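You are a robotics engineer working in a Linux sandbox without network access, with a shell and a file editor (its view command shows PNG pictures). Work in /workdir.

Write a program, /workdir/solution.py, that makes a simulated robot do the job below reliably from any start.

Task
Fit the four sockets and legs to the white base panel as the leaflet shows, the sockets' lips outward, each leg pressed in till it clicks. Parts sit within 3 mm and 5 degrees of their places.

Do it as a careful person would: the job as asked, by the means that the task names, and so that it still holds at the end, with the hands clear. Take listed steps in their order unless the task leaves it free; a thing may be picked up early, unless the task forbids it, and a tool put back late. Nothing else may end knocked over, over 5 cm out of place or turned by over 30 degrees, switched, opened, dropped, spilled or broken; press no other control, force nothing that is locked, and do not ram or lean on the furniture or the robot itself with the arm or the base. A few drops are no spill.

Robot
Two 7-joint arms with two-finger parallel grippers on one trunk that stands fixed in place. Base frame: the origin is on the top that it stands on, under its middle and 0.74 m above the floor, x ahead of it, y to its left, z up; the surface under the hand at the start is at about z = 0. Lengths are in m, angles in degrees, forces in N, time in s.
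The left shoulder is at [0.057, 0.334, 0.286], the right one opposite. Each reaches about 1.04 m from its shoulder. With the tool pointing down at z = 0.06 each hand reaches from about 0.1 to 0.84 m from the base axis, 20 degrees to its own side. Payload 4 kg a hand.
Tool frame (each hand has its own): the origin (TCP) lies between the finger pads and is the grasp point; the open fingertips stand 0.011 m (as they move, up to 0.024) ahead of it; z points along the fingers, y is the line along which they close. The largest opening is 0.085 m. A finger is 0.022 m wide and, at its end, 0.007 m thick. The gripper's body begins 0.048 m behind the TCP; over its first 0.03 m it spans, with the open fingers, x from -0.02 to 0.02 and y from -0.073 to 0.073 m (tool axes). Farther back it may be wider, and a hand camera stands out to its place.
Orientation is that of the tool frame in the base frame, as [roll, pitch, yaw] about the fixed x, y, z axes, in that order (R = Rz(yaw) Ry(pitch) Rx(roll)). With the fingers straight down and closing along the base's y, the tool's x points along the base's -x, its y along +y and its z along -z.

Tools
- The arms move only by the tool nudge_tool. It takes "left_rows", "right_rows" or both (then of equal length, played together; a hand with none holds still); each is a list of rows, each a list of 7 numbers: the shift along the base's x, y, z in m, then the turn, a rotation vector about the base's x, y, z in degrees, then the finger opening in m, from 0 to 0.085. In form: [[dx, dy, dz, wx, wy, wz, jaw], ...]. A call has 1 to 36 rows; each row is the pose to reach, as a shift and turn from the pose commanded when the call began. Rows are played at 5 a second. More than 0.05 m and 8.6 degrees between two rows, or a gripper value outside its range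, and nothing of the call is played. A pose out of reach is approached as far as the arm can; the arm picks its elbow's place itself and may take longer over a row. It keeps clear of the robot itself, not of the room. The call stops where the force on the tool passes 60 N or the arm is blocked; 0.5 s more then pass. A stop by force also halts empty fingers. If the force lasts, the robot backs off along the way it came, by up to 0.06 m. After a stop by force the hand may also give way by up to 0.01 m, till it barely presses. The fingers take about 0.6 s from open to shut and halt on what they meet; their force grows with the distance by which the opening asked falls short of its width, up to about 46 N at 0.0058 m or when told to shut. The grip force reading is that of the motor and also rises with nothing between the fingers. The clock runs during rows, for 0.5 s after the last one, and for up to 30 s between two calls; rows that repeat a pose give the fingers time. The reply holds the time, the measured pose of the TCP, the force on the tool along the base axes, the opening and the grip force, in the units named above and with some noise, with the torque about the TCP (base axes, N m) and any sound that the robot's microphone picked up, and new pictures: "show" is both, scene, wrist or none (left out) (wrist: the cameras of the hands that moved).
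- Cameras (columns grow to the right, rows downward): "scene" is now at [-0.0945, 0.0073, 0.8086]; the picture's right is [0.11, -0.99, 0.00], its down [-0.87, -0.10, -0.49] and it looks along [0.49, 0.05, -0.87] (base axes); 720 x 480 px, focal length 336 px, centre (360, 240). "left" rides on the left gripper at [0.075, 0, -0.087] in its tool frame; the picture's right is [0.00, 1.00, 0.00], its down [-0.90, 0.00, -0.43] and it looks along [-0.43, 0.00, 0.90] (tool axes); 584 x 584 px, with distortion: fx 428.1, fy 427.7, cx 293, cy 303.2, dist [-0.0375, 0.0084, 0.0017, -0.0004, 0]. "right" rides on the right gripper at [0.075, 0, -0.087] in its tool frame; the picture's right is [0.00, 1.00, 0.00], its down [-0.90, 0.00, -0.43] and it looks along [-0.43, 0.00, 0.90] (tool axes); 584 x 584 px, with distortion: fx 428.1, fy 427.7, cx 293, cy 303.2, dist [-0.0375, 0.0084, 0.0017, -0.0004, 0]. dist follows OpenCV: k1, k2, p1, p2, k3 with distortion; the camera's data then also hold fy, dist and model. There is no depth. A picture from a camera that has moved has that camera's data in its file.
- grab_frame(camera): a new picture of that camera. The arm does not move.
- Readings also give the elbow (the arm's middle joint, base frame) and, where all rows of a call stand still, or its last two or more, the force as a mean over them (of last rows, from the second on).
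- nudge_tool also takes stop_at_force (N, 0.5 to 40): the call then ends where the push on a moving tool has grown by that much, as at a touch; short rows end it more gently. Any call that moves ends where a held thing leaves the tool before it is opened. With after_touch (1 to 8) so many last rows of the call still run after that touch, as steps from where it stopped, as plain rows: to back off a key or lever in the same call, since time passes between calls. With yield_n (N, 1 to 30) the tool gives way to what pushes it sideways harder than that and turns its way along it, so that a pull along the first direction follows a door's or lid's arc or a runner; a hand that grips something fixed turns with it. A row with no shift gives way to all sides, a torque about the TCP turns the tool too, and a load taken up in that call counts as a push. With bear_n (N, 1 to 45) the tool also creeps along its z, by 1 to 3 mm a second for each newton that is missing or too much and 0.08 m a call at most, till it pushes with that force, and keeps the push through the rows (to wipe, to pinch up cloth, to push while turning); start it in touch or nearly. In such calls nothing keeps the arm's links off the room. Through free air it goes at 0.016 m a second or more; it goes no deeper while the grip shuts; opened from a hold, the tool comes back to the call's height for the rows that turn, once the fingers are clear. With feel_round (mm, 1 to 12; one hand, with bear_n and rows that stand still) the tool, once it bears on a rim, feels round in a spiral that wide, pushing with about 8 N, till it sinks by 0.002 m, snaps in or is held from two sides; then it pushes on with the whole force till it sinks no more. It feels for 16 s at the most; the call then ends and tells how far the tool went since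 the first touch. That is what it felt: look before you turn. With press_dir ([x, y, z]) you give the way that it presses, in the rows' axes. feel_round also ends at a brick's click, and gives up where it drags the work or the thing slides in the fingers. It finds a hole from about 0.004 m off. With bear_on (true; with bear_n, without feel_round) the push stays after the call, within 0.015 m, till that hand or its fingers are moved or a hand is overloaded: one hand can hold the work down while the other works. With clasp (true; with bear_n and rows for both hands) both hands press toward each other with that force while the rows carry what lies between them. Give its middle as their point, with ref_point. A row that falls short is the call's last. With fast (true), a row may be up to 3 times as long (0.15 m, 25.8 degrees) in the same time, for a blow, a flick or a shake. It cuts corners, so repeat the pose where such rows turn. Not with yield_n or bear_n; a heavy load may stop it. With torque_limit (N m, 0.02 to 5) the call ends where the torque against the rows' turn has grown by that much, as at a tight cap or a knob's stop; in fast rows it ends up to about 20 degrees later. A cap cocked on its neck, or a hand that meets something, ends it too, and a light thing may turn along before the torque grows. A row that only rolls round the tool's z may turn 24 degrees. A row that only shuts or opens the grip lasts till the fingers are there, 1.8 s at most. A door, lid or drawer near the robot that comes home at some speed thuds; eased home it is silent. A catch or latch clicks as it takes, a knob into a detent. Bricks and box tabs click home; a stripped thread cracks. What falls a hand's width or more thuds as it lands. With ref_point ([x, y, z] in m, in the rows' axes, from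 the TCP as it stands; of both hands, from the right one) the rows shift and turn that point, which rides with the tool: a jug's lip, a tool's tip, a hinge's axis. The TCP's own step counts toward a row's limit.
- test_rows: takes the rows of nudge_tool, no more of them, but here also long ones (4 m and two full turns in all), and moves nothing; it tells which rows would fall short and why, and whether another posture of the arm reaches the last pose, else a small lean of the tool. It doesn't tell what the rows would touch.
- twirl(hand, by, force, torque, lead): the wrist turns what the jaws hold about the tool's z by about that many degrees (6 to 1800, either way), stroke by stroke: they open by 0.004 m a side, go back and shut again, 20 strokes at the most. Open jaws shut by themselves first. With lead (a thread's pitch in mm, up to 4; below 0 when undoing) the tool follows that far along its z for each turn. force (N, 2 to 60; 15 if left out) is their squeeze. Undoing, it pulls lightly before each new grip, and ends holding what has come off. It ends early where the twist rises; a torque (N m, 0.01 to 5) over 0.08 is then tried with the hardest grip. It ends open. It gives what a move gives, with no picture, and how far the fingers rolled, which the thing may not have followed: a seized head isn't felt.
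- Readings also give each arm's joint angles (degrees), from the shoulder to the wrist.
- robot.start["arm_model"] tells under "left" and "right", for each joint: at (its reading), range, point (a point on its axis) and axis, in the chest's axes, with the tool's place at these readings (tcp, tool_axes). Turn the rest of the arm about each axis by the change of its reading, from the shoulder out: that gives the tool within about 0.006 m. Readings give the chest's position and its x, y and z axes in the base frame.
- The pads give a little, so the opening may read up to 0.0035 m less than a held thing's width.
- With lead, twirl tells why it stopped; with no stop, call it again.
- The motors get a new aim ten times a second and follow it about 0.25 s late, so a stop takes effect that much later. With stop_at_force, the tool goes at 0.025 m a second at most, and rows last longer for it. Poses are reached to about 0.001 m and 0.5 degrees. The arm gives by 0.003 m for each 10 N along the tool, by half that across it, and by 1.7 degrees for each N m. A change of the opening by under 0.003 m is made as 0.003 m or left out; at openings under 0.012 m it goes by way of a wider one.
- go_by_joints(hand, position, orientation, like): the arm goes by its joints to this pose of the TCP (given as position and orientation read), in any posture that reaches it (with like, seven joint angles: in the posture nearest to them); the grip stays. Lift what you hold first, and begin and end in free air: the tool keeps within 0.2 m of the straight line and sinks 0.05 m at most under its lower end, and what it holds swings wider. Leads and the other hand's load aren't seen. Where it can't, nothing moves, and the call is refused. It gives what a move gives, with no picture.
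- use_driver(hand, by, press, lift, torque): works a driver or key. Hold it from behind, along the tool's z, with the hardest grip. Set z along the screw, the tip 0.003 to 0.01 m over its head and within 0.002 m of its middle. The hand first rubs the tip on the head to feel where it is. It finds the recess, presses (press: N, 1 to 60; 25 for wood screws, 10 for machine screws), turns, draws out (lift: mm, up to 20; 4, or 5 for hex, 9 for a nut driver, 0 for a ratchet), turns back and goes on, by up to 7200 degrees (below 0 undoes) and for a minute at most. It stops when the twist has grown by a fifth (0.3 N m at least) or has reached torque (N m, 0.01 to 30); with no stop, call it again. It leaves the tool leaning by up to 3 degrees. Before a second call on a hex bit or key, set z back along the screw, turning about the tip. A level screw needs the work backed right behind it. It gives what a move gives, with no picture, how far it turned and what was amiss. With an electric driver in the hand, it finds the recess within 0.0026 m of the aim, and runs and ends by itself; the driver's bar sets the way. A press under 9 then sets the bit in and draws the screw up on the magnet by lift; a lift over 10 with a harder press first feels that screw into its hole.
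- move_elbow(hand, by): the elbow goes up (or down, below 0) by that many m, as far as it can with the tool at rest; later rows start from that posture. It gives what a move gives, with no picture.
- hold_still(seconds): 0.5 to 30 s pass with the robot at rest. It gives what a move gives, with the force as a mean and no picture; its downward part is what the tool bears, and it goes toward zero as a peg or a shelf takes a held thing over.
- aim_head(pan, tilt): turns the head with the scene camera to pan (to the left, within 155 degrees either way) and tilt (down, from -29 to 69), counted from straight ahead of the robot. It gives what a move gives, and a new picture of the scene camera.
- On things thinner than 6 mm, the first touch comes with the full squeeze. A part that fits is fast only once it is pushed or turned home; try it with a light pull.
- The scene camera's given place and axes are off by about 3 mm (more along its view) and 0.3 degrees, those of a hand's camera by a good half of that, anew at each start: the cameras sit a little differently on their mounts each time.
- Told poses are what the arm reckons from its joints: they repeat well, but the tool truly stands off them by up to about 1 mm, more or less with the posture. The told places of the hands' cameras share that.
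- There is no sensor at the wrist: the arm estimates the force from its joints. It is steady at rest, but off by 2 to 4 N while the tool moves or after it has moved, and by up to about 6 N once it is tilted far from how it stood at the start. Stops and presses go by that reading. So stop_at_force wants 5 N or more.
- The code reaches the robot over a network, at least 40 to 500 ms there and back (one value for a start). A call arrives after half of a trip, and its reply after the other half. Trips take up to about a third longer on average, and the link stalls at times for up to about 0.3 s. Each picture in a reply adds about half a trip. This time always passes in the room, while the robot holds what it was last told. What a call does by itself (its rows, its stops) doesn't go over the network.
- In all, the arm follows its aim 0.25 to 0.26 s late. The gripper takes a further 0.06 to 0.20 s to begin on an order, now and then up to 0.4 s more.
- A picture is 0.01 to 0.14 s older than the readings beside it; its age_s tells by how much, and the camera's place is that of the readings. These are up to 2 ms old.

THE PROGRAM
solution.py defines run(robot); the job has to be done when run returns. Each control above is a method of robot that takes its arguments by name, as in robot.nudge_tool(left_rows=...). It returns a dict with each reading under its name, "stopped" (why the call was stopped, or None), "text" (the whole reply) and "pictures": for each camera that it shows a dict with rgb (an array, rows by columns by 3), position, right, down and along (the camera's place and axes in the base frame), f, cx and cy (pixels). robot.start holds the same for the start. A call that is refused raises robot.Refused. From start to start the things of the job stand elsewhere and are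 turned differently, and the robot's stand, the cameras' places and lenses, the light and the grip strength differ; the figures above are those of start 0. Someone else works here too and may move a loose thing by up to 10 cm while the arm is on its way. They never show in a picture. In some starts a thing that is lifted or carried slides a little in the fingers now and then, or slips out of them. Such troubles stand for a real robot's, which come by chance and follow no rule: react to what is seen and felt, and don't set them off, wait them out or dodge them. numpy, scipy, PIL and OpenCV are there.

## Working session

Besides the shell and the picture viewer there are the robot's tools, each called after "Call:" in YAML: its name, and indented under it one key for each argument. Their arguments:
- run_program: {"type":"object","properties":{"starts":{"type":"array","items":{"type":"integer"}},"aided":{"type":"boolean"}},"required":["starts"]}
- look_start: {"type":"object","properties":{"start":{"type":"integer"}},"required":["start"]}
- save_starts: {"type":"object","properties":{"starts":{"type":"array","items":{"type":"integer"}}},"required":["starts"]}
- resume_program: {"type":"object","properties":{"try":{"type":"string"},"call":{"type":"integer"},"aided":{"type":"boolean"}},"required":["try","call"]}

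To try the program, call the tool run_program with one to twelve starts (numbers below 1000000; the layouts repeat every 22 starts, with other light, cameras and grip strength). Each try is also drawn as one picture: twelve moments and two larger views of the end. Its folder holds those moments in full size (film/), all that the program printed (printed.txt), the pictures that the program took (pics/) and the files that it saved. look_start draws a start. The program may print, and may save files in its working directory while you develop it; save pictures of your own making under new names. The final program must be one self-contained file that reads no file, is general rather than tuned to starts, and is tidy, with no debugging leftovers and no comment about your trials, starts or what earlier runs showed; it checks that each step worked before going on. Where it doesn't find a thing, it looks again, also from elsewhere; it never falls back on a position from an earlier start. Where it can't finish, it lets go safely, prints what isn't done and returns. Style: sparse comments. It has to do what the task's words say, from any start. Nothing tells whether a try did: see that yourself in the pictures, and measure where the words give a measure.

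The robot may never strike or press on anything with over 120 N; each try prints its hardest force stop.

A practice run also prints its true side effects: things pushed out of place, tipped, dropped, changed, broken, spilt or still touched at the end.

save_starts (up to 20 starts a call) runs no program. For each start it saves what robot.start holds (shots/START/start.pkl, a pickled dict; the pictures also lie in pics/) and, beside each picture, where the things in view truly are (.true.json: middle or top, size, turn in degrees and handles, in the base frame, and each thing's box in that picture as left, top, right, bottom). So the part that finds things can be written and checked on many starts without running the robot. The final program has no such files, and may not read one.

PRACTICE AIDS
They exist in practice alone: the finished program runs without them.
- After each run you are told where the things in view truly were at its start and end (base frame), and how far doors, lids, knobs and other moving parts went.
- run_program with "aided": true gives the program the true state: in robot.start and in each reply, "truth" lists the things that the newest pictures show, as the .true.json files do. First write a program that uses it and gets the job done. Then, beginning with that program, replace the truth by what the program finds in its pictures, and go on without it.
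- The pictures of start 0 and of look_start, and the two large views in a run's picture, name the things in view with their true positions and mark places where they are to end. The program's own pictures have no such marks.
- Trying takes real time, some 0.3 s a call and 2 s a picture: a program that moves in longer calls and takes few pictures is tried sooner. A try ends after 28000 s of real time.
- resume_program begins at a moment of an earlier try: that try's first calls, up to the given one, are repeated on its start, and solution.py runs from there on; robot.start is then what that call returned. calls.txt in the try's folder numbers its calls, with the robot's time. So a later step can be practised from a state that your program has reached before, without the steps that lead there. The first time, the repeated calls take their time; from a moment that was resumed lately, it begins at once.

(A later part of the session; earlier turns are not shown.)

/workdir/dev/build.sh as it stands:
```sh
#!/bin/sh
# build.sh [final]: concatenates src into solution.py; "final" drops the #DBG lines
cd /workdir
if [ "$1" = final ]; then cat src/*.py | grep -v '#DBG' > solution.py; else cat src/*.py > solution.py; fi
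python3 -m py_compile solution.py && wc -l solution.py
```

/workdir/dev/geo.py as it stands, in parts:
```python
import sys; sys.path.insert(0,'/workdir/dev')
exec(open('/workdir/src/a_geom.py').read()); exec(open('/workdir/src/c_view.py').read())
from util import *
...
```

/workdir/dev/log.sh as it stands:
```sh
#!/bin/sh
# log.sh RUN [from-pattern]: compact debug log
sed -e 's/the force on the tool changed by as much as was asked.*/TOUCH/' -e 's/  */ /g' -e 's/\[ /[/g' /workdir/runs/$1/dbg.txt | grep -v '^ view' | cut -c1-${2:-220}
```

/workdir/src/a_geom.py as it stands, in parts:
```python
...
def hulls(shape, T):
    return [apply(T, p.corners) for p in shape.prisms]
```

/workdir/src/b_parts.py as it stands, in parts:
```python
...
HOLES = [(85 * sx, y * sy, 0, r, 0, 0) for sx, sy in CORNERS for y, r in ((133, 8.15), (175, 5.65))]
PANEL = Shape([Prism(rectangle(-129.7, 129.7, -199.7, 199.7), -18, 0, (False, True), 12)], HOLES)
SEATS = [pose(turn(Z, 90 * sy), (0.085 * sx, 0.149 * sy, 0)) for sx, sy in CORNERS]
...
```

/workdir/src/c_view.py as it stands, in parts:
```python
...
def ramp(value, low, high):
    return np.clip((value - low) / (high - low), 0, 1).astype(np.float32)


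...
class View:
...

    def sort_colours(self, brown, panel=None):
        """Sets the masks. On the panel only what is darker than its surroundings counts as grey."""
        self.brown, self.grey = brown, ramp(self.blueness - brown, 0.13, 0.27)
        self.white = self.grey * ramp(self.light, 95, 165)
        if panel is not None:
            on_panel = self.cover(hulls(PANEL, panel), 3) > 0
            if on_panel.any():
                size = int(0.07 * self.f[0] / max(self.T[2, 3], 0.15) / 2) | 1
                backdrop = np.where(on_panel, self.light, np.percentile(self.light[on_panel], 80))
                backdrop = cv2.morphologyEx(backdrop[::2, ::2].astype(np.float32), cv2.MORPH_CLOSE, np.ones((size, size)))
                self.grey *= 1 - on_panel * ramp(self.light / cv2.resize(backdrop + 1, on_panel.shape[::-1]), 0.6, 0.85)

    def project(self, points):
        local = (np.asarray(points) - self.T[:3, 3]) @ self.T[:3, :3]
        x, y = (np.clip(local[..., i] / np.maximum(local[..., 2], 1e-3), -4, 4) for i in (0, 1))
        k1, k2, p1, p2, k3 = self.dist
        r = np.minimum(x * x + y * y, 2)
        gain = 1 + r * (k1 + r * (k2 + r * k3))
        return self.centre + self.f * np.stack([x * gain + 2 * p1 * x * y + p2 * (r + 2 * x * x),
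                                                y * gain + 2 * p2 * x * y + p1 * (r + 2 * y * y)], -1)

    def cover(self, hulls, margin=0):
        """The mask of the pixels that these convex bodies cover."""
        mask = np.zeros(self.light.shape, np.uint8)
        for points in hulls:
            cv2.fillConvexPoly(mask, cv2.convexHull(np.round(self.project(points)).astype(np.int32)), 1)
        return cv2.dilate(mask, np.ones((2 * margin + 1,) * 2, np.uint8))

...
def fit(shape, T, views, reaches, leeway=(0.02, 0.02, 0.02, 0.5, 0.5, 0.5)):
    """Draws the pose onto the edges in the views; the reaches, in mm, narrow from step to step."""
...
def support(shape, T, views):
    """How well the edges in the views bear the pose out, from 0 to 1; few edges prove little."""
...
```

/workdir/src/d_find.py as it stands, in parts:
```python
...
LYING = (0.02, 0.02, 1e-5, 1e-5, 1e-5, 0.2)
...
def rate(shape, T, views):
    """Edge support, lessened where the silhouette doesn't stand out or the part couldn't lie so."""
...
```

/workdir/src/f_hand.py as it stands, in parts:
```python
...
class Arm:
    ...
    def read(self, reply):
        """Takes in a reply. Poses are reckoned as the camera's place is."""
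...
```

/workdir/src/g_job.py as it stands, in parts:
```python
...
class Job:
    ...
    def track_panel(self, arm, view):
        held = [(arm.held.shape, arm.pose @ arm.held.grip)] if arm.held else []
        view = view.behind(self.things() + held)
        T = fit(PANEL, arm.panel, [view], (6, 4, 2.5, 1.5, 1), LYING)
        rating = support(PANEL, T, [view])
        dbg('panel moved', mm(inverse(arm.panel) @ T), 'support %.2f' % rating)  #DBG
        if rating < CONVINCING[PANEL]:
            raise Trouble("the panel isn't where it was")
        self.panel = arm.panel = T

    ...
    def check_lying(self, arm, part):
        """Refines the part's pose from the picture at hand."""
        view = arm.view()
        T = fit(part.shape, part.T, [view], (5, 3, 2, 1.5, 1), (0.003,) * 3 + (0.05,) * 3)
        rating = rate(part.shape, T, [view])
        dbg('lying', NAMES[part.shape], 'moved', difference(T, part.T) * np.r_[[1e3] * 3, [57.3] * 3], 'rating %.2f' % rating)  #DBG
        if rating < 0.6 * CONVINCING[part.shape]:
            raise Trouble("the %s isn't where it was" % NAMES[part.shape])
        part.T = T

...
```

View /workdir/v/a.png

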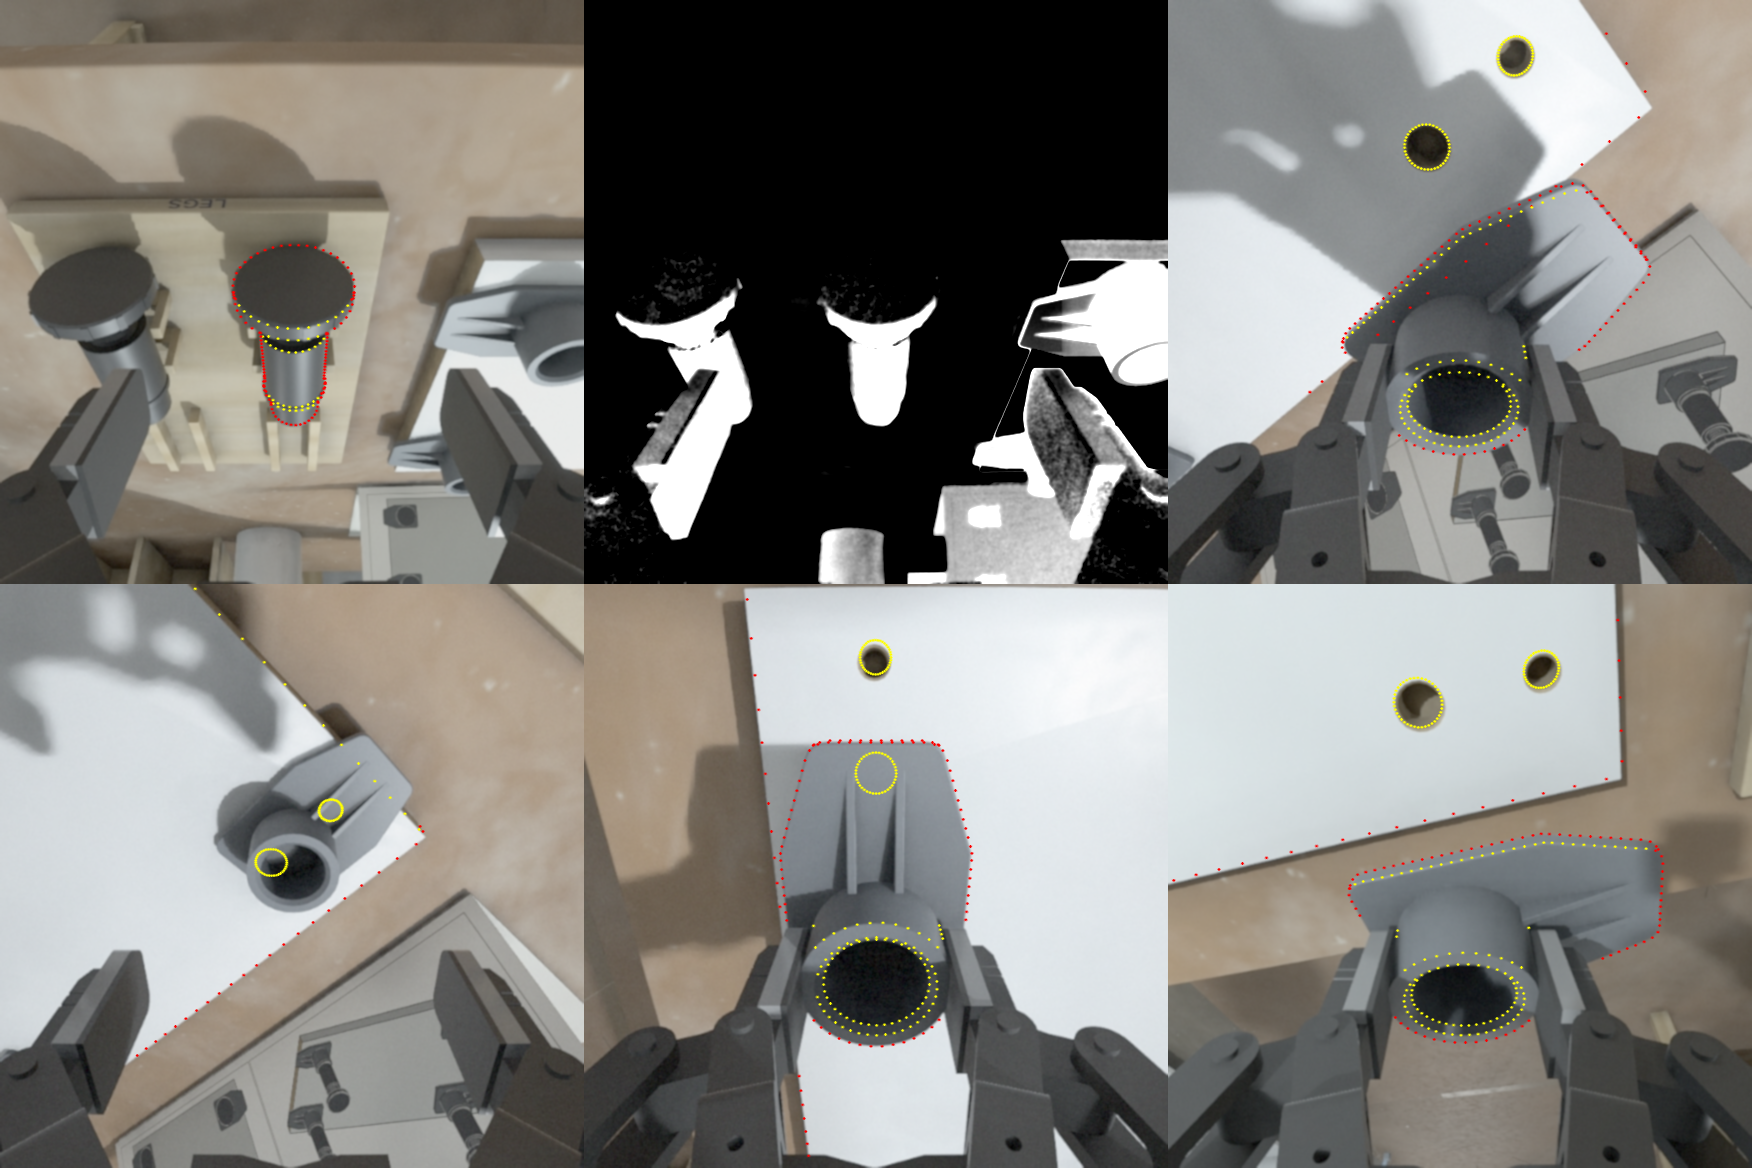

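```bash
cd /workdir; python3 - <<'E'
a=open('src/b_parts.py').read()
a=a.replace("-18, 0, (False, True), 12)], HOLES)","-0.4, 0, (False, True), 5)], HOLES)")
open('src/b_parts.py','w').write(a)
a=open('src/c_view.py').read()
old=a[a.index("    def sort_colours"):a.index("    def project(")]
new='''    def sort_colours(self, brown, panel=None):
        """Sets the masks. On the panel only what is darker than its surroundings counts as grey."""
        self.brown, self.grey = brown, ramp(self.blueness - brown + 0.14 * ramp(self.light, 60, 30), 0.13, 0.27)
        self.white = self.grey * ramp(self.light, 95, 165)
        if panel is not None:
            on_panel = self.cover(hulls(PANEL, panel), 3) > 0
            if on_panel.any():
                size = int(0.1 * self.f[0] / max(self.T[2, 3], 0.15) / 4) | 1
                backdrop = np.where(on_panel, self.light, np.percentile(self.light[on_panel], 80))[::4, ::4]
                backdrop = cv2.morphologyEx(backdrop.astype(np.float32), cv2.MORPH_CLOSE, np.ones((size, size)))
                self.grey *= 1 - on_panel * ramp(self.light / cv2.resize(backdrop + 1, on_panel.shape[::-1]), 0.6, 0.85)

'''
a=a.replace(old,new)
open('src/c_view.py','w').write(a)
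a=open('src/g_job.py').read()
a=a.replace("rating = rate(part.shape, T, [view])","rating = support(part.shape, T, [view])")
a=a.replace("T = fit(PANEL, arm.panel, [view], (6, 4, 2.5, 1.5, 1), LYING)","T = fit(PANEL, arm.panel, [view], (6, 4, 2.5, 1.5, 1, 0.7), (0.02, 0.02, 0.0003, 1e-5, 1e-5, 0.2))")
open('src/g_job.py','w').write(a)
E
dev/build.sh
```

```text
1164 solution.py
```

Call:
run_program:
  starts: [0]

```text
start 0: the program ran to its end; ended at 319 s after 102 calls; force stops 0; side effects: none; picture: runs/013_start0/film.png
truly, at the start (base frame, m): cabinet base panel middle [0.465, 0.0, 0.009], turned 90.0 degrees; leg socket middle [0.46, -0.445, 0.034], turned 35.0 degrees; leg socket middle [0.346, -0.291, 0.021], turned 19.0 degrees; leg socket middle [0.422, 0.269, 0.035], turned -128.0 degrees; leg socket middle [0.364, 0.43, 0.03], turned -111.0 degrees; plinth leg middle [0.579, -0.383, 0.041], turned 103.0 degrees; plinth leg middle [0.558, -0.296, 0.041], turned 103.0 degrees; plinth leg middle [0.55, 0.295, 0.041], turned 90.0 degrees; plinth leg middle [0.55, 0.385, 0.041], turned 90.0 degrees; leg parts board middle [0.5, -0.356, 0.02], turned 103.0 degrees; leg parts board middle [0.48, 0.34, 0.02], turned 90.0 degrees; leg leaflet middle [0.172, 0.011, 0.133], turned 92.0 degrees
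truly, at the end (base frame, m): cabinet base panel middle [0.465, 0.0, 0.009], turned 90.0 degrees; leg socket middle [0.55, -0.167, 0.028], turned -90.0 degrees; leg socket middle [0.38, -0.166, 0.028], turned -90.0 degrees; leg socket middle [0.38, 0.166, 0.028], turned 90.0 degrees; leg socket middle [0.551, 0.166, 0.028], turned 90.0 degrees; plinth leg middle [0.579, -0.383, 0.041], turned 103.0 degrees; plinth leg middle [0.551, -0.15, 0.08], turned -156.0 degrees; plinth leg middle [0.55, 0.15, 0.079], turned 15.0 degrees; plinth leg middle [0.381, 0.15, 0.08], turned -54.0 degrees; leg parts board middle [0.48, 0.34, 0.02], turned 90.0 degrees; leg leaflet middle [0.172, 0.011, 0.133], turned 92.0 degrees; leg parts board middle [0.5, -0.356, 0.02], turned 103.0 degrees
seated [ 0.6 -0.4 -0.2] mm [ 0.1 -0.   0. ] deg
seated [0.4 0.4 0.1] mm [ 0.2  0.  -0.4] deg
seated [ 0.1 -0.  -0.7] mm [-0.   0.3 -0.1] deg
seated [ 0.8 -0.4 -0.4] mm [ 0.1 -0.2 -0.4] deg
leg height 2.0
leg height 0.9 [-3.8  3.8 28. ]
leg height 2.2
leg height 1.9 [-3.1 -4.1 23.4]
leg height 0.8
leg height 0.4 [-0.3  1.4 21.2]
Not done: the left arm has no way there
```

```bash
cd /workdir; dev/log.sh 013_start0 260 | awk '/== step left leg/{f=1} f'; dev/log.sh 013_start0 | grep 'panel moved' | head -8
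```

```text
== step left leg [0.554 0.293 0.04 ] 1
grasp cost 0.13 grip [3.8 -0. -1.4] mm [91.5 -19.1 -130.7] deg tilt 21
 l t203.1 n21 [0.597 0.249 0.127] off [0.297 -0.418 0.172 0.22 0.215 -0.144] F [0.4 0.4 0. ] gap 0.0851 q [-9, 53, -34, 67, 24, 77, 38]
 l t206.4 n13 [0.63 0.293 0.124] off [0.419 -0.022 -0.038 -0.093 -0.094 -0.045] F [-0.4 -0.2 0.5] gap 0.0851 q [-2, 64, -17, 40, 12, 99, -9]
lying leg moved [-0.808 0.7 -0.517 0.312 -0.193 0.298] rating 0.41
 l t208.1 n4 [0.611 0.294 0.077] off [-0.286 -0.101 0.469 0.065 -0.1 0.081] F [0.9 0.1 -0.3] gap 0.0752 q [-3, 63, -17, 51, 12, 88, -10]
lying leg moved [0.276 -0.217 0.199 0.09 0.246 0.049] rating 0.41
 l t210.6 n8 [0.597 0.294 0.04 ] off [0.028 0.118 0.294 -0.029 0.254 -0.068] F [0.8 0.6 0.1] gap 0.0752 {'stop_at_force': 10} q [-4, 64, -18, 56, 14, 83, -12]
 l t212.5 n4 [0.597 0.294 0.04 ] off [0.019 0.083 0.106 -0.019 0.078 -0.047] F [0.8 0.5 0.3] gap 0.0524 q [-4, 64, -18, 56, 14, 83, -12]
 l t214.0 n4 [0.597 0.293 0.1 ] off [-0.16 -0.237 0.205 -0.093 -0. 0.036] F [-0.4 0.2 0. ] gap 0.0524 q [-4, 60, -18, 54, 13, 90, -11]
held leg slid [-0.827 0.123 0.349 -1.161 -0.553 0.804] ratings [0.349 0.38 0.313]
 l t219.4 n22 [0.536 0.206 0.192] off [0.231 -0.122 0.583 -0.235 0.139 0.132] F [-0.2 0.4 0.3] gap 0.0524 q [-62, 80, -78, 106, 7, 34, 87]
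held leg slid [0.355 0.29 -0.139 -3.39 0.03 1.245] ratings [0.344 0.323 0.208]
panel moved [0.1 -1.5 0.4] mm [-0. 0. -0.1] deg support 0.61
 l t221.3 n5 [0.551 0.147 0.162] off [-0.075 0.172 -0.234 -0.158 -0.005 0.065] F [1.5 2.1 -0.2] gap 0.0524 q [-54, 82, -75, 110, 8, 18, 86]
held leg slid [-0.195 -0.041 0.248 0.523 0.328 -0.656] ratings [0.337 0.213 0.193]
 l t222.9 n3 [0.551 0.147 0.155] off [-0.254 -0.041 -0.103 -0.076 0.003 -0.002] F [1. -0.2 -0.1] gap 0.0524 q [-54, 83, -74, 110, 8, 19, 86]
 l t227.6 n20 [0.551 0.147 0.129] off [-0.054 0.259 3.997 -0.199 0.072 0.016] F [-1.4 2.1 8.7] gap 0.0524 {'stop_at_force': 10} q [-54, 86, -72, 109, 10, 19, 88]
leg height 2.0
 l t230.3 n10 [0.551 0.147 0.128] off [0.4 0.2 8.898 -0.257 0.167 -0.16 ] F [-3.8 3.8 28. ] gap 0.0524 {'stop_at_force': 35} ['heard: snap'] q [-54, 86, -72, 109, 10, 19, 88]
leg height 0.9 [-3.8 3.8 28. ]
 l t232.4 n4 [0.551 0.148 0.127] off [0. 0.1 -0.3 -0.009 0.032 0.006] F [-1. 1.6 -0.9] gap 0.0733 q [-54, 86, -72, 109, 10, 19, 88]
 l t233.9 n4 [0.538 0.193 0.131] off [-0.178 -0.33 -13.032 0.409 -0.332 0.126] F [0.5 0.4 0.6] gap 0.0851 q [-60, 86, -73, 109, 11, 25, 89]
== step right leg [0.561 -0.295 0.04 ] 3
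 l t240.4 n28 [0.426 0.47 0.32 ] off [-0.099 -0.216 -0.046 -0.099 0.2 -0.3 ] F [0.9 -0.7 0.3] gap 0.0851 q [-58, 18, -51, 90, 14, 79, 7]
grasp cost 2.04 grip [4. -0. -0.4] mm [-119. -2.9 132.2] deg tilt 7
 r t244.7 n16 [0.615 -0.283 0.128] off [0.195 -0.266 -0.765 -0.124 -0.048 -0.297] F [-1.3 0.5 1.3] gap 0.0851 q [-10, 52, -33, 67, 26, 75, -9]
lying leg moved [0.571 1.208 0.061 0.249 -0.191 -0.029] rating 0.40
 r t246.3 n4 [0.609 -0.283 0.079] off [0.459 -0.243 -0.383 -0.276 0.166 -0.18 ] F [-0.5 0.4 0.3] gap 0.0752 q [-11, 55, -33, 72, 28, 69, -11]
lying leg moved [-0.293 -0.282 -0.254 0.354 0.05 -0.187] rating 0.38
 r t248.9 n9 [0.604 -0.284 0.039] off [-0.112 0.039 -0.013 -0.123 0.133 -0.05 ] F [-2.2 -0.7 -0.2] gap 0.0752 {'stop_at_force': 10} q [-11, 57, -32, 74, 29, 63, -12]
 r t250.8 n4 [0.604 -0.284 0.04 ] off [0.022 -0.073 0.291 -0.069 -0.417 -0.024] F [-1.6 -0.7 0.7] gap 0.0528 q [-11, 57, -32, 75, 29, 62, -12]
 r t252.3 n4 [0.604 -0.284 0.099] off [0.235 0.193 -0.458 0. 0. 0. ] F [-2.2 0.1 -0.5] gap 0.0528 q [-12, 53, -34, 73, 28, 70, -11]
held leg slid [0.035 0.139 0.267 -2.486 -1.243 -0.101] ratings [0.435 0.422 0.231]
 r t258.7 n26 [0.569 -0.207 0.189] off [0.098 -0.168 -0.692 -0.002 0.105 0.314] F [-1. -1.8 -1.3] gap 0.0528 q [-35, 95, -84, 52, 6, 96, 98]
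held leg slid [-0.177 0.125 -0.132 -0.641 -0.114 -0.002] ratings [0.391 0.332 0.346]
panel moved [1.3 -0.6 0. ] mm [-0. 0. 0.] deg support 0.66
 r t260.4 n4 [0.551 -0.151 0.16 ] off [0.023 -0.075 -0.843 -0.029 -0.422 0.06 ] F [-1.1 -1.8 -0.8] gap 0.0528 q [-34, 98, -83, 60, 8, 87, 100]
held leg slid [0.112 -0.042 0.096 -0.369 0.065 0.014] ratings [0.493 0.402 0.251]
 r t261.9 n3 [0.551 -0.151 0.153] off [0.098 -0.251 0.133 -0.039 0.057 0.172] F [-0.2 -2.4 0.7] gap 0.0528 q [-33, 99, -83, 59, 8, 88, 100]
 r t267.0 n21 [0.551 -0.15 0.127] off [0.098 0.249 4.233 0.082 0.013 0.275] F [-1.4 -3.2 6.5] gap 0.0528 {'stop_at_force': 10} q [-33, 101, -82, 57, 9, 88, 102]
leg height 2.2
 r t269.9 n11 [0.551 -0.151 0.127] off [0. -0.4 9.933 0.42 0.02 0.105] F [-3.1 -4.1 23.4] gap 0.0528 {'stop_at_force': 35} q [-33, 101, -82, 57, 9, 89, 102]
leg height 1.9 [-3.1 -4.1 23.4]
 r t272.5 n4 [0.551 -0.151 0.127] off [-0.3 0. 0.4 -0.085 -0.058 0.001] F [0.3 -2.6 -0.6] gap 0.0733 q [-33, 101, -82, 57, 9, 88, 102]
 r t274.0 n4 [0.572 -0.196 0.117] off [0.129 0.205 -14.352 -0.418 -0.027 -0.205] F [-0.8 -2.2 -0.4] gap 0.0851 q [-32, 101, -81, 47, 9, 98, 104]
== step left leg [0.554 0.383 0.04 ] 0
 r t281.9 n35 [0.427 -0.47 0.32 ] off [0.264 0.012 -0.354 -0.3 0. 0. ] F [0.1 0.4 0.4] gap 0.0851 q [-59, 18, -52, 90, 15, 79, 6]
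grasp cost 2.97 grip [4. 0. -0.4] mm [-117.8 -5.3 130.9] deg tilt 6
 l t286.4 n15 [0.608 0.383 0.129] off [-0.562 -0.209 -0.367 0.101 -0.08 0.159] F [1.3 1.4 0.6] gap 0.0851 q [-24, 52, -39, 70, 31, 75, -15]
lying leg moved [0.046 0.64 0.231 0.312 -0.105 0.091] rating 0.40
 l t288.0 n4 [0.603 0.383 0.08 ] off [0.008 -0.148 0.683 -0.211 0.025 0.068] F [1. -0.3 -0.4] gap 0.0752 q [-24, 55, -38, 74, 33, 69, -17]
lying leg moved [-0.242 -0.301 -0.304 -0.184 0.137 0.08 ] rating 0.36
 l t290.7 n9 [0.598 0.383 0.039] off [0.094 0.063 -0.423 0.073 -0.113 -0.023] F [1.4 0.8 0.7] gap 0.0752 {'stop_at_force': 10} q [-24, 58, -36, 76, 34, 64, -19]
 l t292.6 n4 [0.598 0.383 0.04 ] off [-0.034 -0.256 0.604 0.051 0.021 -0.016] F [1.3 0.6 2.7] gap 0.0528 q [-24, 58, -36, 76, 34, 64, -18]
 l t294.1 n4 [0.598 0.383 0.1 ] off [0.097 0.174 0.352 -0.099 -0.1 0.011] F [1.3 -0.1 -1.7] gap 0.0528 q [-25, 54, -39, 74, 32, 71, -17]
held leg slid [-0.059 0.242 0.77 -6.614 -1.072 1.415] ratings [0.469 0.458 0.249]
 l t301.3 n30 [0.418 0.211 0.19 ] off [0.563 0.451 -0.556 -0.255 0.127 -0.005] F [1.2 2.1 -0.8] gap 0.0528 q [-47, 95, -86, 82, 13, 88, 87]
 l t302.6 n3 [0.408 0.201 0.191] off [-0.012 0.152 -0.101 0.159 0.064 -0.076] F [2.3 1. 0.1] gap 0.0528 q [-48, 99, -88, 84, 14, 87, 91]
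held leg slid [0.108 0.043 -0.298 10.99 -0.055 -1.502] ratings [0.229 0.25 0.25 ]
panel moved [-2.1 -0.2 -0. ] mm [0. -0. 0.1] deg support 0.48
 l t304.8 n6 [0.379 0.147 0.161] off [0.475 -0.249 -0.594 0.026 -0.105 0.299] F [1.5 1. 0.2] gap 0.0524 q [-38, 102, -87, 83, 16, 88, 94]
held leg slid [-5.516 0.009 4.007 8.401 1.017 -0.312] ratings [0.269 0.231 0.192]
 l t306.6 n5 [0.382 0.15 0.16 ] off [0.395 0.594 0.17 0.041 0.042 0.122] F [2.3 1.9 -1.3] gap 0.0524 q [-31, 101, -87, 76, 16, 98, 96]
 l t312.0 n21 [0.381 0.149 0.133] off [-0.605 -0.406 2.77 0.004 0.009 0.12 ] F [1.2 1. 1.8] gap 0.0524 {'stop_at_force': 10} stopped in row 21 (left hand): TOUCH
leg height 0.8
 l t314.5 n9 [0.381 0.149 0.132] off [0. 0.5 8.371 -0.423 0.036 -0.015] F [-0.3 1.4 21.2] gap 0.0524 {'stop_at_force': 35} q [-31, 103, -85, 74, 18, 98, 99]
leg height 0.4 [-0.3 1.4 21.2]
 l t317.1 n4 [0.381 0.149 0.132] off [-0.3 0.1 0.1 0.062 -0.078 0. ] F [1.9 1.1 0.3] gap 0.0733 q [-31, 103, -85, 74, 18, 98, 99]
 l t318.6 n4 [0.422 0.178 0.128] off [0.819 -0.107 -8.975 0.502 0.035 -0.08 ] F [0.7 0.1 -0.4] gap 0.0851 q [-29, 102, -85, 63, 17, 107, 102]
== step right leg [0.582 -0.383 0.041] 2
panel moved [-0.1 1. 0. ] mm [0. -0. 0.] deg support 0.53
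panel moved [0.1 -1.2 -0. ] mm [-0. 0. -0.] deg support 0.61
panel moved [0.1 0.6 -0.1] mm [0. -0. -0.1] deg support 0.49
panel moved [-0.5 0.4 -0. ] mm [-0. 0. 0.] deg support 0.54
panel moved [0.5 -0.1 0.1] mm [-0. 0. 0.] deg support 0.47
panel moved [-0.2 -0.1 -0. ] mm [-0. 0. 0.] deg support 0.62
panel moved [1. 0.3 -0. ] mm [0. -0. 0.] deg support 0.57
panel moved [-1. -0.2 -0. ] mm [-0. 0. -0.1] deg support 0.52
```

```bash
cd /workdir && wc -l src/*.py && cat src/a_geom.py src/a_zdebug.py src/b_parts.py
```

```text
  183 src/a_geom.py
   11 src/a_zdebug.py
   35 src/b_parts.py
  167 src/c_view.py
  204 src/d_find.py
  104 src/e_arm.py
  154 src/f_hand.py
  306 src/g_job.py
 1164 total
"""Fit four sockets and four legs to a cabinet base panel."""
import copy

import cv2
import numpy as np
from scipy import sparse
from scipy.spatial.transform import Rotation

MM = 0.001
X, Y, Z = np.eye(3)


# ---------------------------------------------------------------- poses

def unit(v):
    v = np.asarray(v, float)
    return v / np.maximum(np.linalg.norm(v, axis=-1, keepdims=True), 1e-12)


def from_rotvec(w):
    return cv2.Rodrigues(np.array(w, float))[0]


def rotvec(R):
    return Rotation.from_matrix(R).as_rotvec()


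def turn(axis, degrees):
    return from_rotvec(unit(axis) * np.radians(degrees))


def swing(a, b):
    """The smallest rotation that takes direction a to direction b."""
    w = np.cross(a, b)
    if np.linalg.norm(w) < 1e-9:
        return np.eye(3) if a @ b > 0 else turn(np.cross(a, [0.6, 0.8, 0.01]), 180)
    return from_rotvec(unit(w) * np.arctan2(np.linalg.norm(w), a @ b))


def angle(a, b):
    return np.degrees(np.arccos(np.clip(unit(a) @ unit(b), -1, 1)))


def pose(R=np.eye(3), p=(0, 0, 0)):
    T = np.eye(4)
    T[:3, :3], T[:3, 3] = R, p
    return T


def inverse(T):
    return pose(T[:3, :3].T, -T[:3, :3].T @ T[:3, 3])


def apply(T, points):
    return np.asarray(points, float) @ T[:3, :3].T + T[:3, 3]


def shifted(T, d):
    return pose(T[:3, :3], T[:3, 3] + d)


def nudged(T, step):
    """T shifted by step[:3] and turned about its origin by step[3:]."""
    return pose(from_rotvec(step[3:]) @ T[:3, :3], T[:3, 3] + step[:3])


def difference(A, B):
    return np.r_[A[:3, 3] - B[:3, 3], rotvec(A[:3, :3] @ B[:3, :3].T)]


def apart(A, B):
    d = difference(A, B)
    return np.linalg.norm(d[:3]), np.degrees(np.linalg.norm(d[3:]))


def heading(v):
    return np.degrees(np.arctan2(v[1], v[0]))


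# ---------------------------------------------------------------- shapes of the parts

def circle(r, x=0.0, y=0.0, n=40):
    a = np.arange(n) * 2 * np.pi / n
    return np.c_[x + r * np.cos(a), y + r * np.sin(a)]


def rectangle(x0, x1, y0, y1):
    return np.array([(x0, y0), (x1, y0), (x1, y1), (x0, y1)], float)


def rounded(corners, r):
    points = []
    for a, b, c in zip(np.roll(corners, 1, 0), corners, np.roll(corners, -1, 0)):
        u, v = unit(b - a), unit(c - b)
        bend = np.arccos(u @ v)
        centre = b - u * r * np.tan(bend / 2) + r * np.array([-u[1], u[0]])
        t = np.arctan2(-u[0], u[1]) + np.linspace(0, bend, 2 + int(bend * 1.5))
        points += list(centre + r * np.c_[np.cos(t), np.sin(t)])
    return np.array(points)


class Prism:
    """A convex outline, counter-clockwise, raised from z0 to z1. Given in mm."""

    def __init__(self, outline, z0, z1, rims=(True, True), spacing=3.0):
        self.outline, self.z, self.rims = outline * MM, np.array([z0, z1]) * MM, rims
        side = np.roll(self.outline, -1, 0) - self.outline
        self.normals = unit(np.c_[side[:, 1], -side[:, 0], np.zeros(len(side))])
        offsets = (self.normals[:, :2] * self.outline).sum(1)
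        self.planes = np.r_[self.normals, [-Z, Z]], np.r_[offsets, -self.z[0], self.z[1]]
        counts = np.maximum(np.round(np.linalg.norm(side, axis=1) / (spacing * MM)), 1).astype(int)
        self.side_of = np.repeat(np.arange(len(side)), counts)
        along = np.concatenate([(np.arange(n) + 0.5) / n for n in counts])
        self.rim = self.outline[self.side_of] + side[self.side_of] * along[:, None]
        self.levels = np.linspace(*self.z, int((z1 - z0) / spacing) + 3)[1:-1]
        self.corners = np.vstack([np.c_[self.outline, np.full(len(side), z)] for z in self.z])

    def edges(self, eye):
        """Points, tangents and outward directions of the edges that face the eye."""
        facing = self.normals @ eye > self.planes[1][:-2]
        found = []
        for z, up, wanted in zip(self.z, (-1, 1), self.rims):
            keep = (facing[self.side_of] | ((eye[2] - z) * up > 0)) & wanted
            normals = self.normals[self.side_of[keep]]
            found.append((np.c_[self.rim[keep], np.full(keep.sum(), z)],
                          normals[:, [1, 0, 2]] * [-1, 1, 0], normals + up * Z))
        n = len(self.levels)
        for i in np.flatnonzero(facing != np.roll(facing, 1)):
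            found.append((np.c_[np.tile(self.outline[i], (n, 1)), self.levels], np.tile(Z, (n, 1)),
                          np.tile(self.normals[i] + self.normals[i - 1], (n, 1))))
        return [np.vstack(column) for column in zip(*found)]

    def span(self, eye, points):
        """Where the rays from the eye through the points enter and leave; a point lies at 1."""
        normals, offsets = self.planes
        rate = (points - eye) @ normals.T
        t = (offsets - 0.15 * MM - normals @ eye) / np.where(np.abs(rate) < 1e-12, 1e-12, rate)
        return np.where(rate < 0, t, 0).max(1), np.where(rate >= 0, t, np.inf).min(1)

    def depth(self, points):
        """How far the points lie inside."""
        return (self.planes[1] - points @ self.planes[0].T).min(1)


class Shape:
    """Prisms, and mouths: chamfered holes (x, y, z, outer radius, inner radius, chamfer depth)."""

    def __init__(self, prisms, mouths=(), middle=(0, 0, 0)):
        self.prisms, self.mouths, self.middle = prisms, np.array(mouths, float) * MM, np.array(middle) * MM
        self.corners = np.vstack([p.corners for p in prisms])

    def edges(self, eye):
        """Visible edge points, their directions across the line of sight, and which are outline."""
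        found = [p.edges(eye) for p in self.prisms]
        ring = np.c_[circle(1), np.zeros(40)]
        for x, y, z, outer, inner, depth in self.mouths:
            if eye[2] > z:
                found.append((ring * outer + [x, y, z], np.cross(Z, ring), ring))
        points, tangents, outward = (np.vstack(column) for column in zip(*found))
        across = unit(np.cross(tangents, points - eye))
        across *= np.sign((across * outward).sum(1))[:, None]
        seen, outline = np.ones(len(points), bool), np.ones(len(points), bool)
        for p in self.prisms:
            near, far = p.span(eye, np.r_[points, points + across * 0.8 * MM])
            hit = (near < far).reshape(2, -1)
            seen &= ~(hit[0] & (near[:len(points)] < 1))
            outline &= ~hit[1]
        points, across, outline = points[seen], across[seen], outline[seen]
        for x, y, z, outer, inner, depth in self.mouths:
            if eye[2] > z and depth:
                low = ring * inner + [x, y, z - depth]
                at_top = low + (eye - low) * depth / (eye[2] - z + depth)
                keep = np.hypot(at_top[:, 0] - x, at_top[:, 1] - y) < outer - 0.4 * MM
                points = np.r_[points, low[keep]]
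                across = np.r_[across, unit(np.cross(np.cross(Z, ring), low - eye))[keep]]
                outline = np.r_[outline, np.zeros(keep.sum(), bool)]
        return points, across, outline


def hulls(shape, T):
    return [apply(T, p.corners) for p in shape.prisms]


import os, pickle, time  #DBG
LOG, KEEP = [], []  #DBG
np.set_printoptions(precision=3, suppress=True, linewidth=200)  #DBG
def dbg(*a, quiet=True):  #DBG
    line = ' '.join(str(x) for x in a)  #DBG
    LOG.append(line)  #DBG
    if not quiet: print(line)  #DBG
def dump():  #DBG
    open('dbg.txt', 'w').write('\n'.join(LOG) + '\n')  #DBG
    pickle.dump(KEEP, open('keep.pkl', 'wb'))  #DBG
def mm(T): return '%s mm %s deg' % (np.round(T[:3, 3] * 1000, 1), np.round(np.degrees(rotvec(T[:3, :3])), 1))  #DBG
# Socket frame: origin under the plate on the tube's axis, x toward the lip, z up the tube.
TUBE_TOP, PLATE_TOP, PEG_LENGTH = 31 * MM, 5 * MM, 11 * MM
SOCKET = Shape([Prism(rounded(np.array([(-28.9, -28.9), (30, -28.9), (61.9, -17.9), (61.9, 17.9),
                                        (30, 28.9), (-28.9, 28.9)]), 5), 0.3, 4.7),
                Prism(circle(21), 4.7, 30.9, (False, True)),
                Prism(circle(7.2, -16, n=16), -10.6, 0.3, (True, False)),
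                Prism(circle(4.8, 26, n=12), -10.6, 0.3, (True, False))],
               [(0, 0, 30.9, 16.6, 14.75, 2.1)], (12, 0, 9))

# Leg frame: origin in the middle of the foot's sole, z toward the spigot.
LEG_LENGTH, COLLAR_END = 105 * MM, 81 * MM
LEG = Shape([Prism(circle(27), 0.4, 7.7),
             Prism(circle(11.5, n=24), 11.5, 29.4, (False, False)),
             Prism(circle(16.8, n=32), 29.4, 77.3, (True, False)),
             Prism(circle(17.75, n=32), 77.3, 81.2),
             Prism(circle(14.4, n=32), 81.2, 103.6, (False, True))], middle=(0, 0, 48))

# Panel frame: origin in the middle of the top face, y along the long side.
PANEL_TOP = 18 * MM
CORNERS = [(sx, sy) for sy in (1, -1) for sx in (-1, 1)]
HOLES = [(85 * sx, y * sy, 0, r, 0, 0) for sx, sy in CORNERS for y, r in ((133, 8.15), (175, 5.65))]
PANEL = Shape([Prism(rectangle(-129.7, 129.7, -199.7, 199.7), -0.4, 0, (False, True), 5)], HOLES)
SEATS = [pose(turn(Z, 90 * sy), (0.085 * sx, 0.149 * sy, 0)) for sx, sy in CORNERS]

# Board frame: origin on the table under its middle, x toward the feet of its two legs.
BOARD = Shape([Prism(rectangle(-140, 140, -90, 90), 0, 12)]
              + [Prism(rectangle(-125, -35, y - 4, y + 4), 0, 26) for y in (-61, -29, 29, 61)]
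              + [Prism(rectangle(x - 4, x + 4, y - 24, y + 24), 0, 40) for x in (54, 86) for y in (-45, 45)])

# The leaflet's stand is a wedge; its outline stands upright once it is turned by UPRIGHT.
LEAFLET = Shape([Prism(np.array([(-97.0, 0), (97, 0), (-53, 267), (-62, 267)]), -210, 210)])
UPRIGHT = turn(X, 90)
NAMES = {SOCKET: "socket", LEG: "leg"}
```

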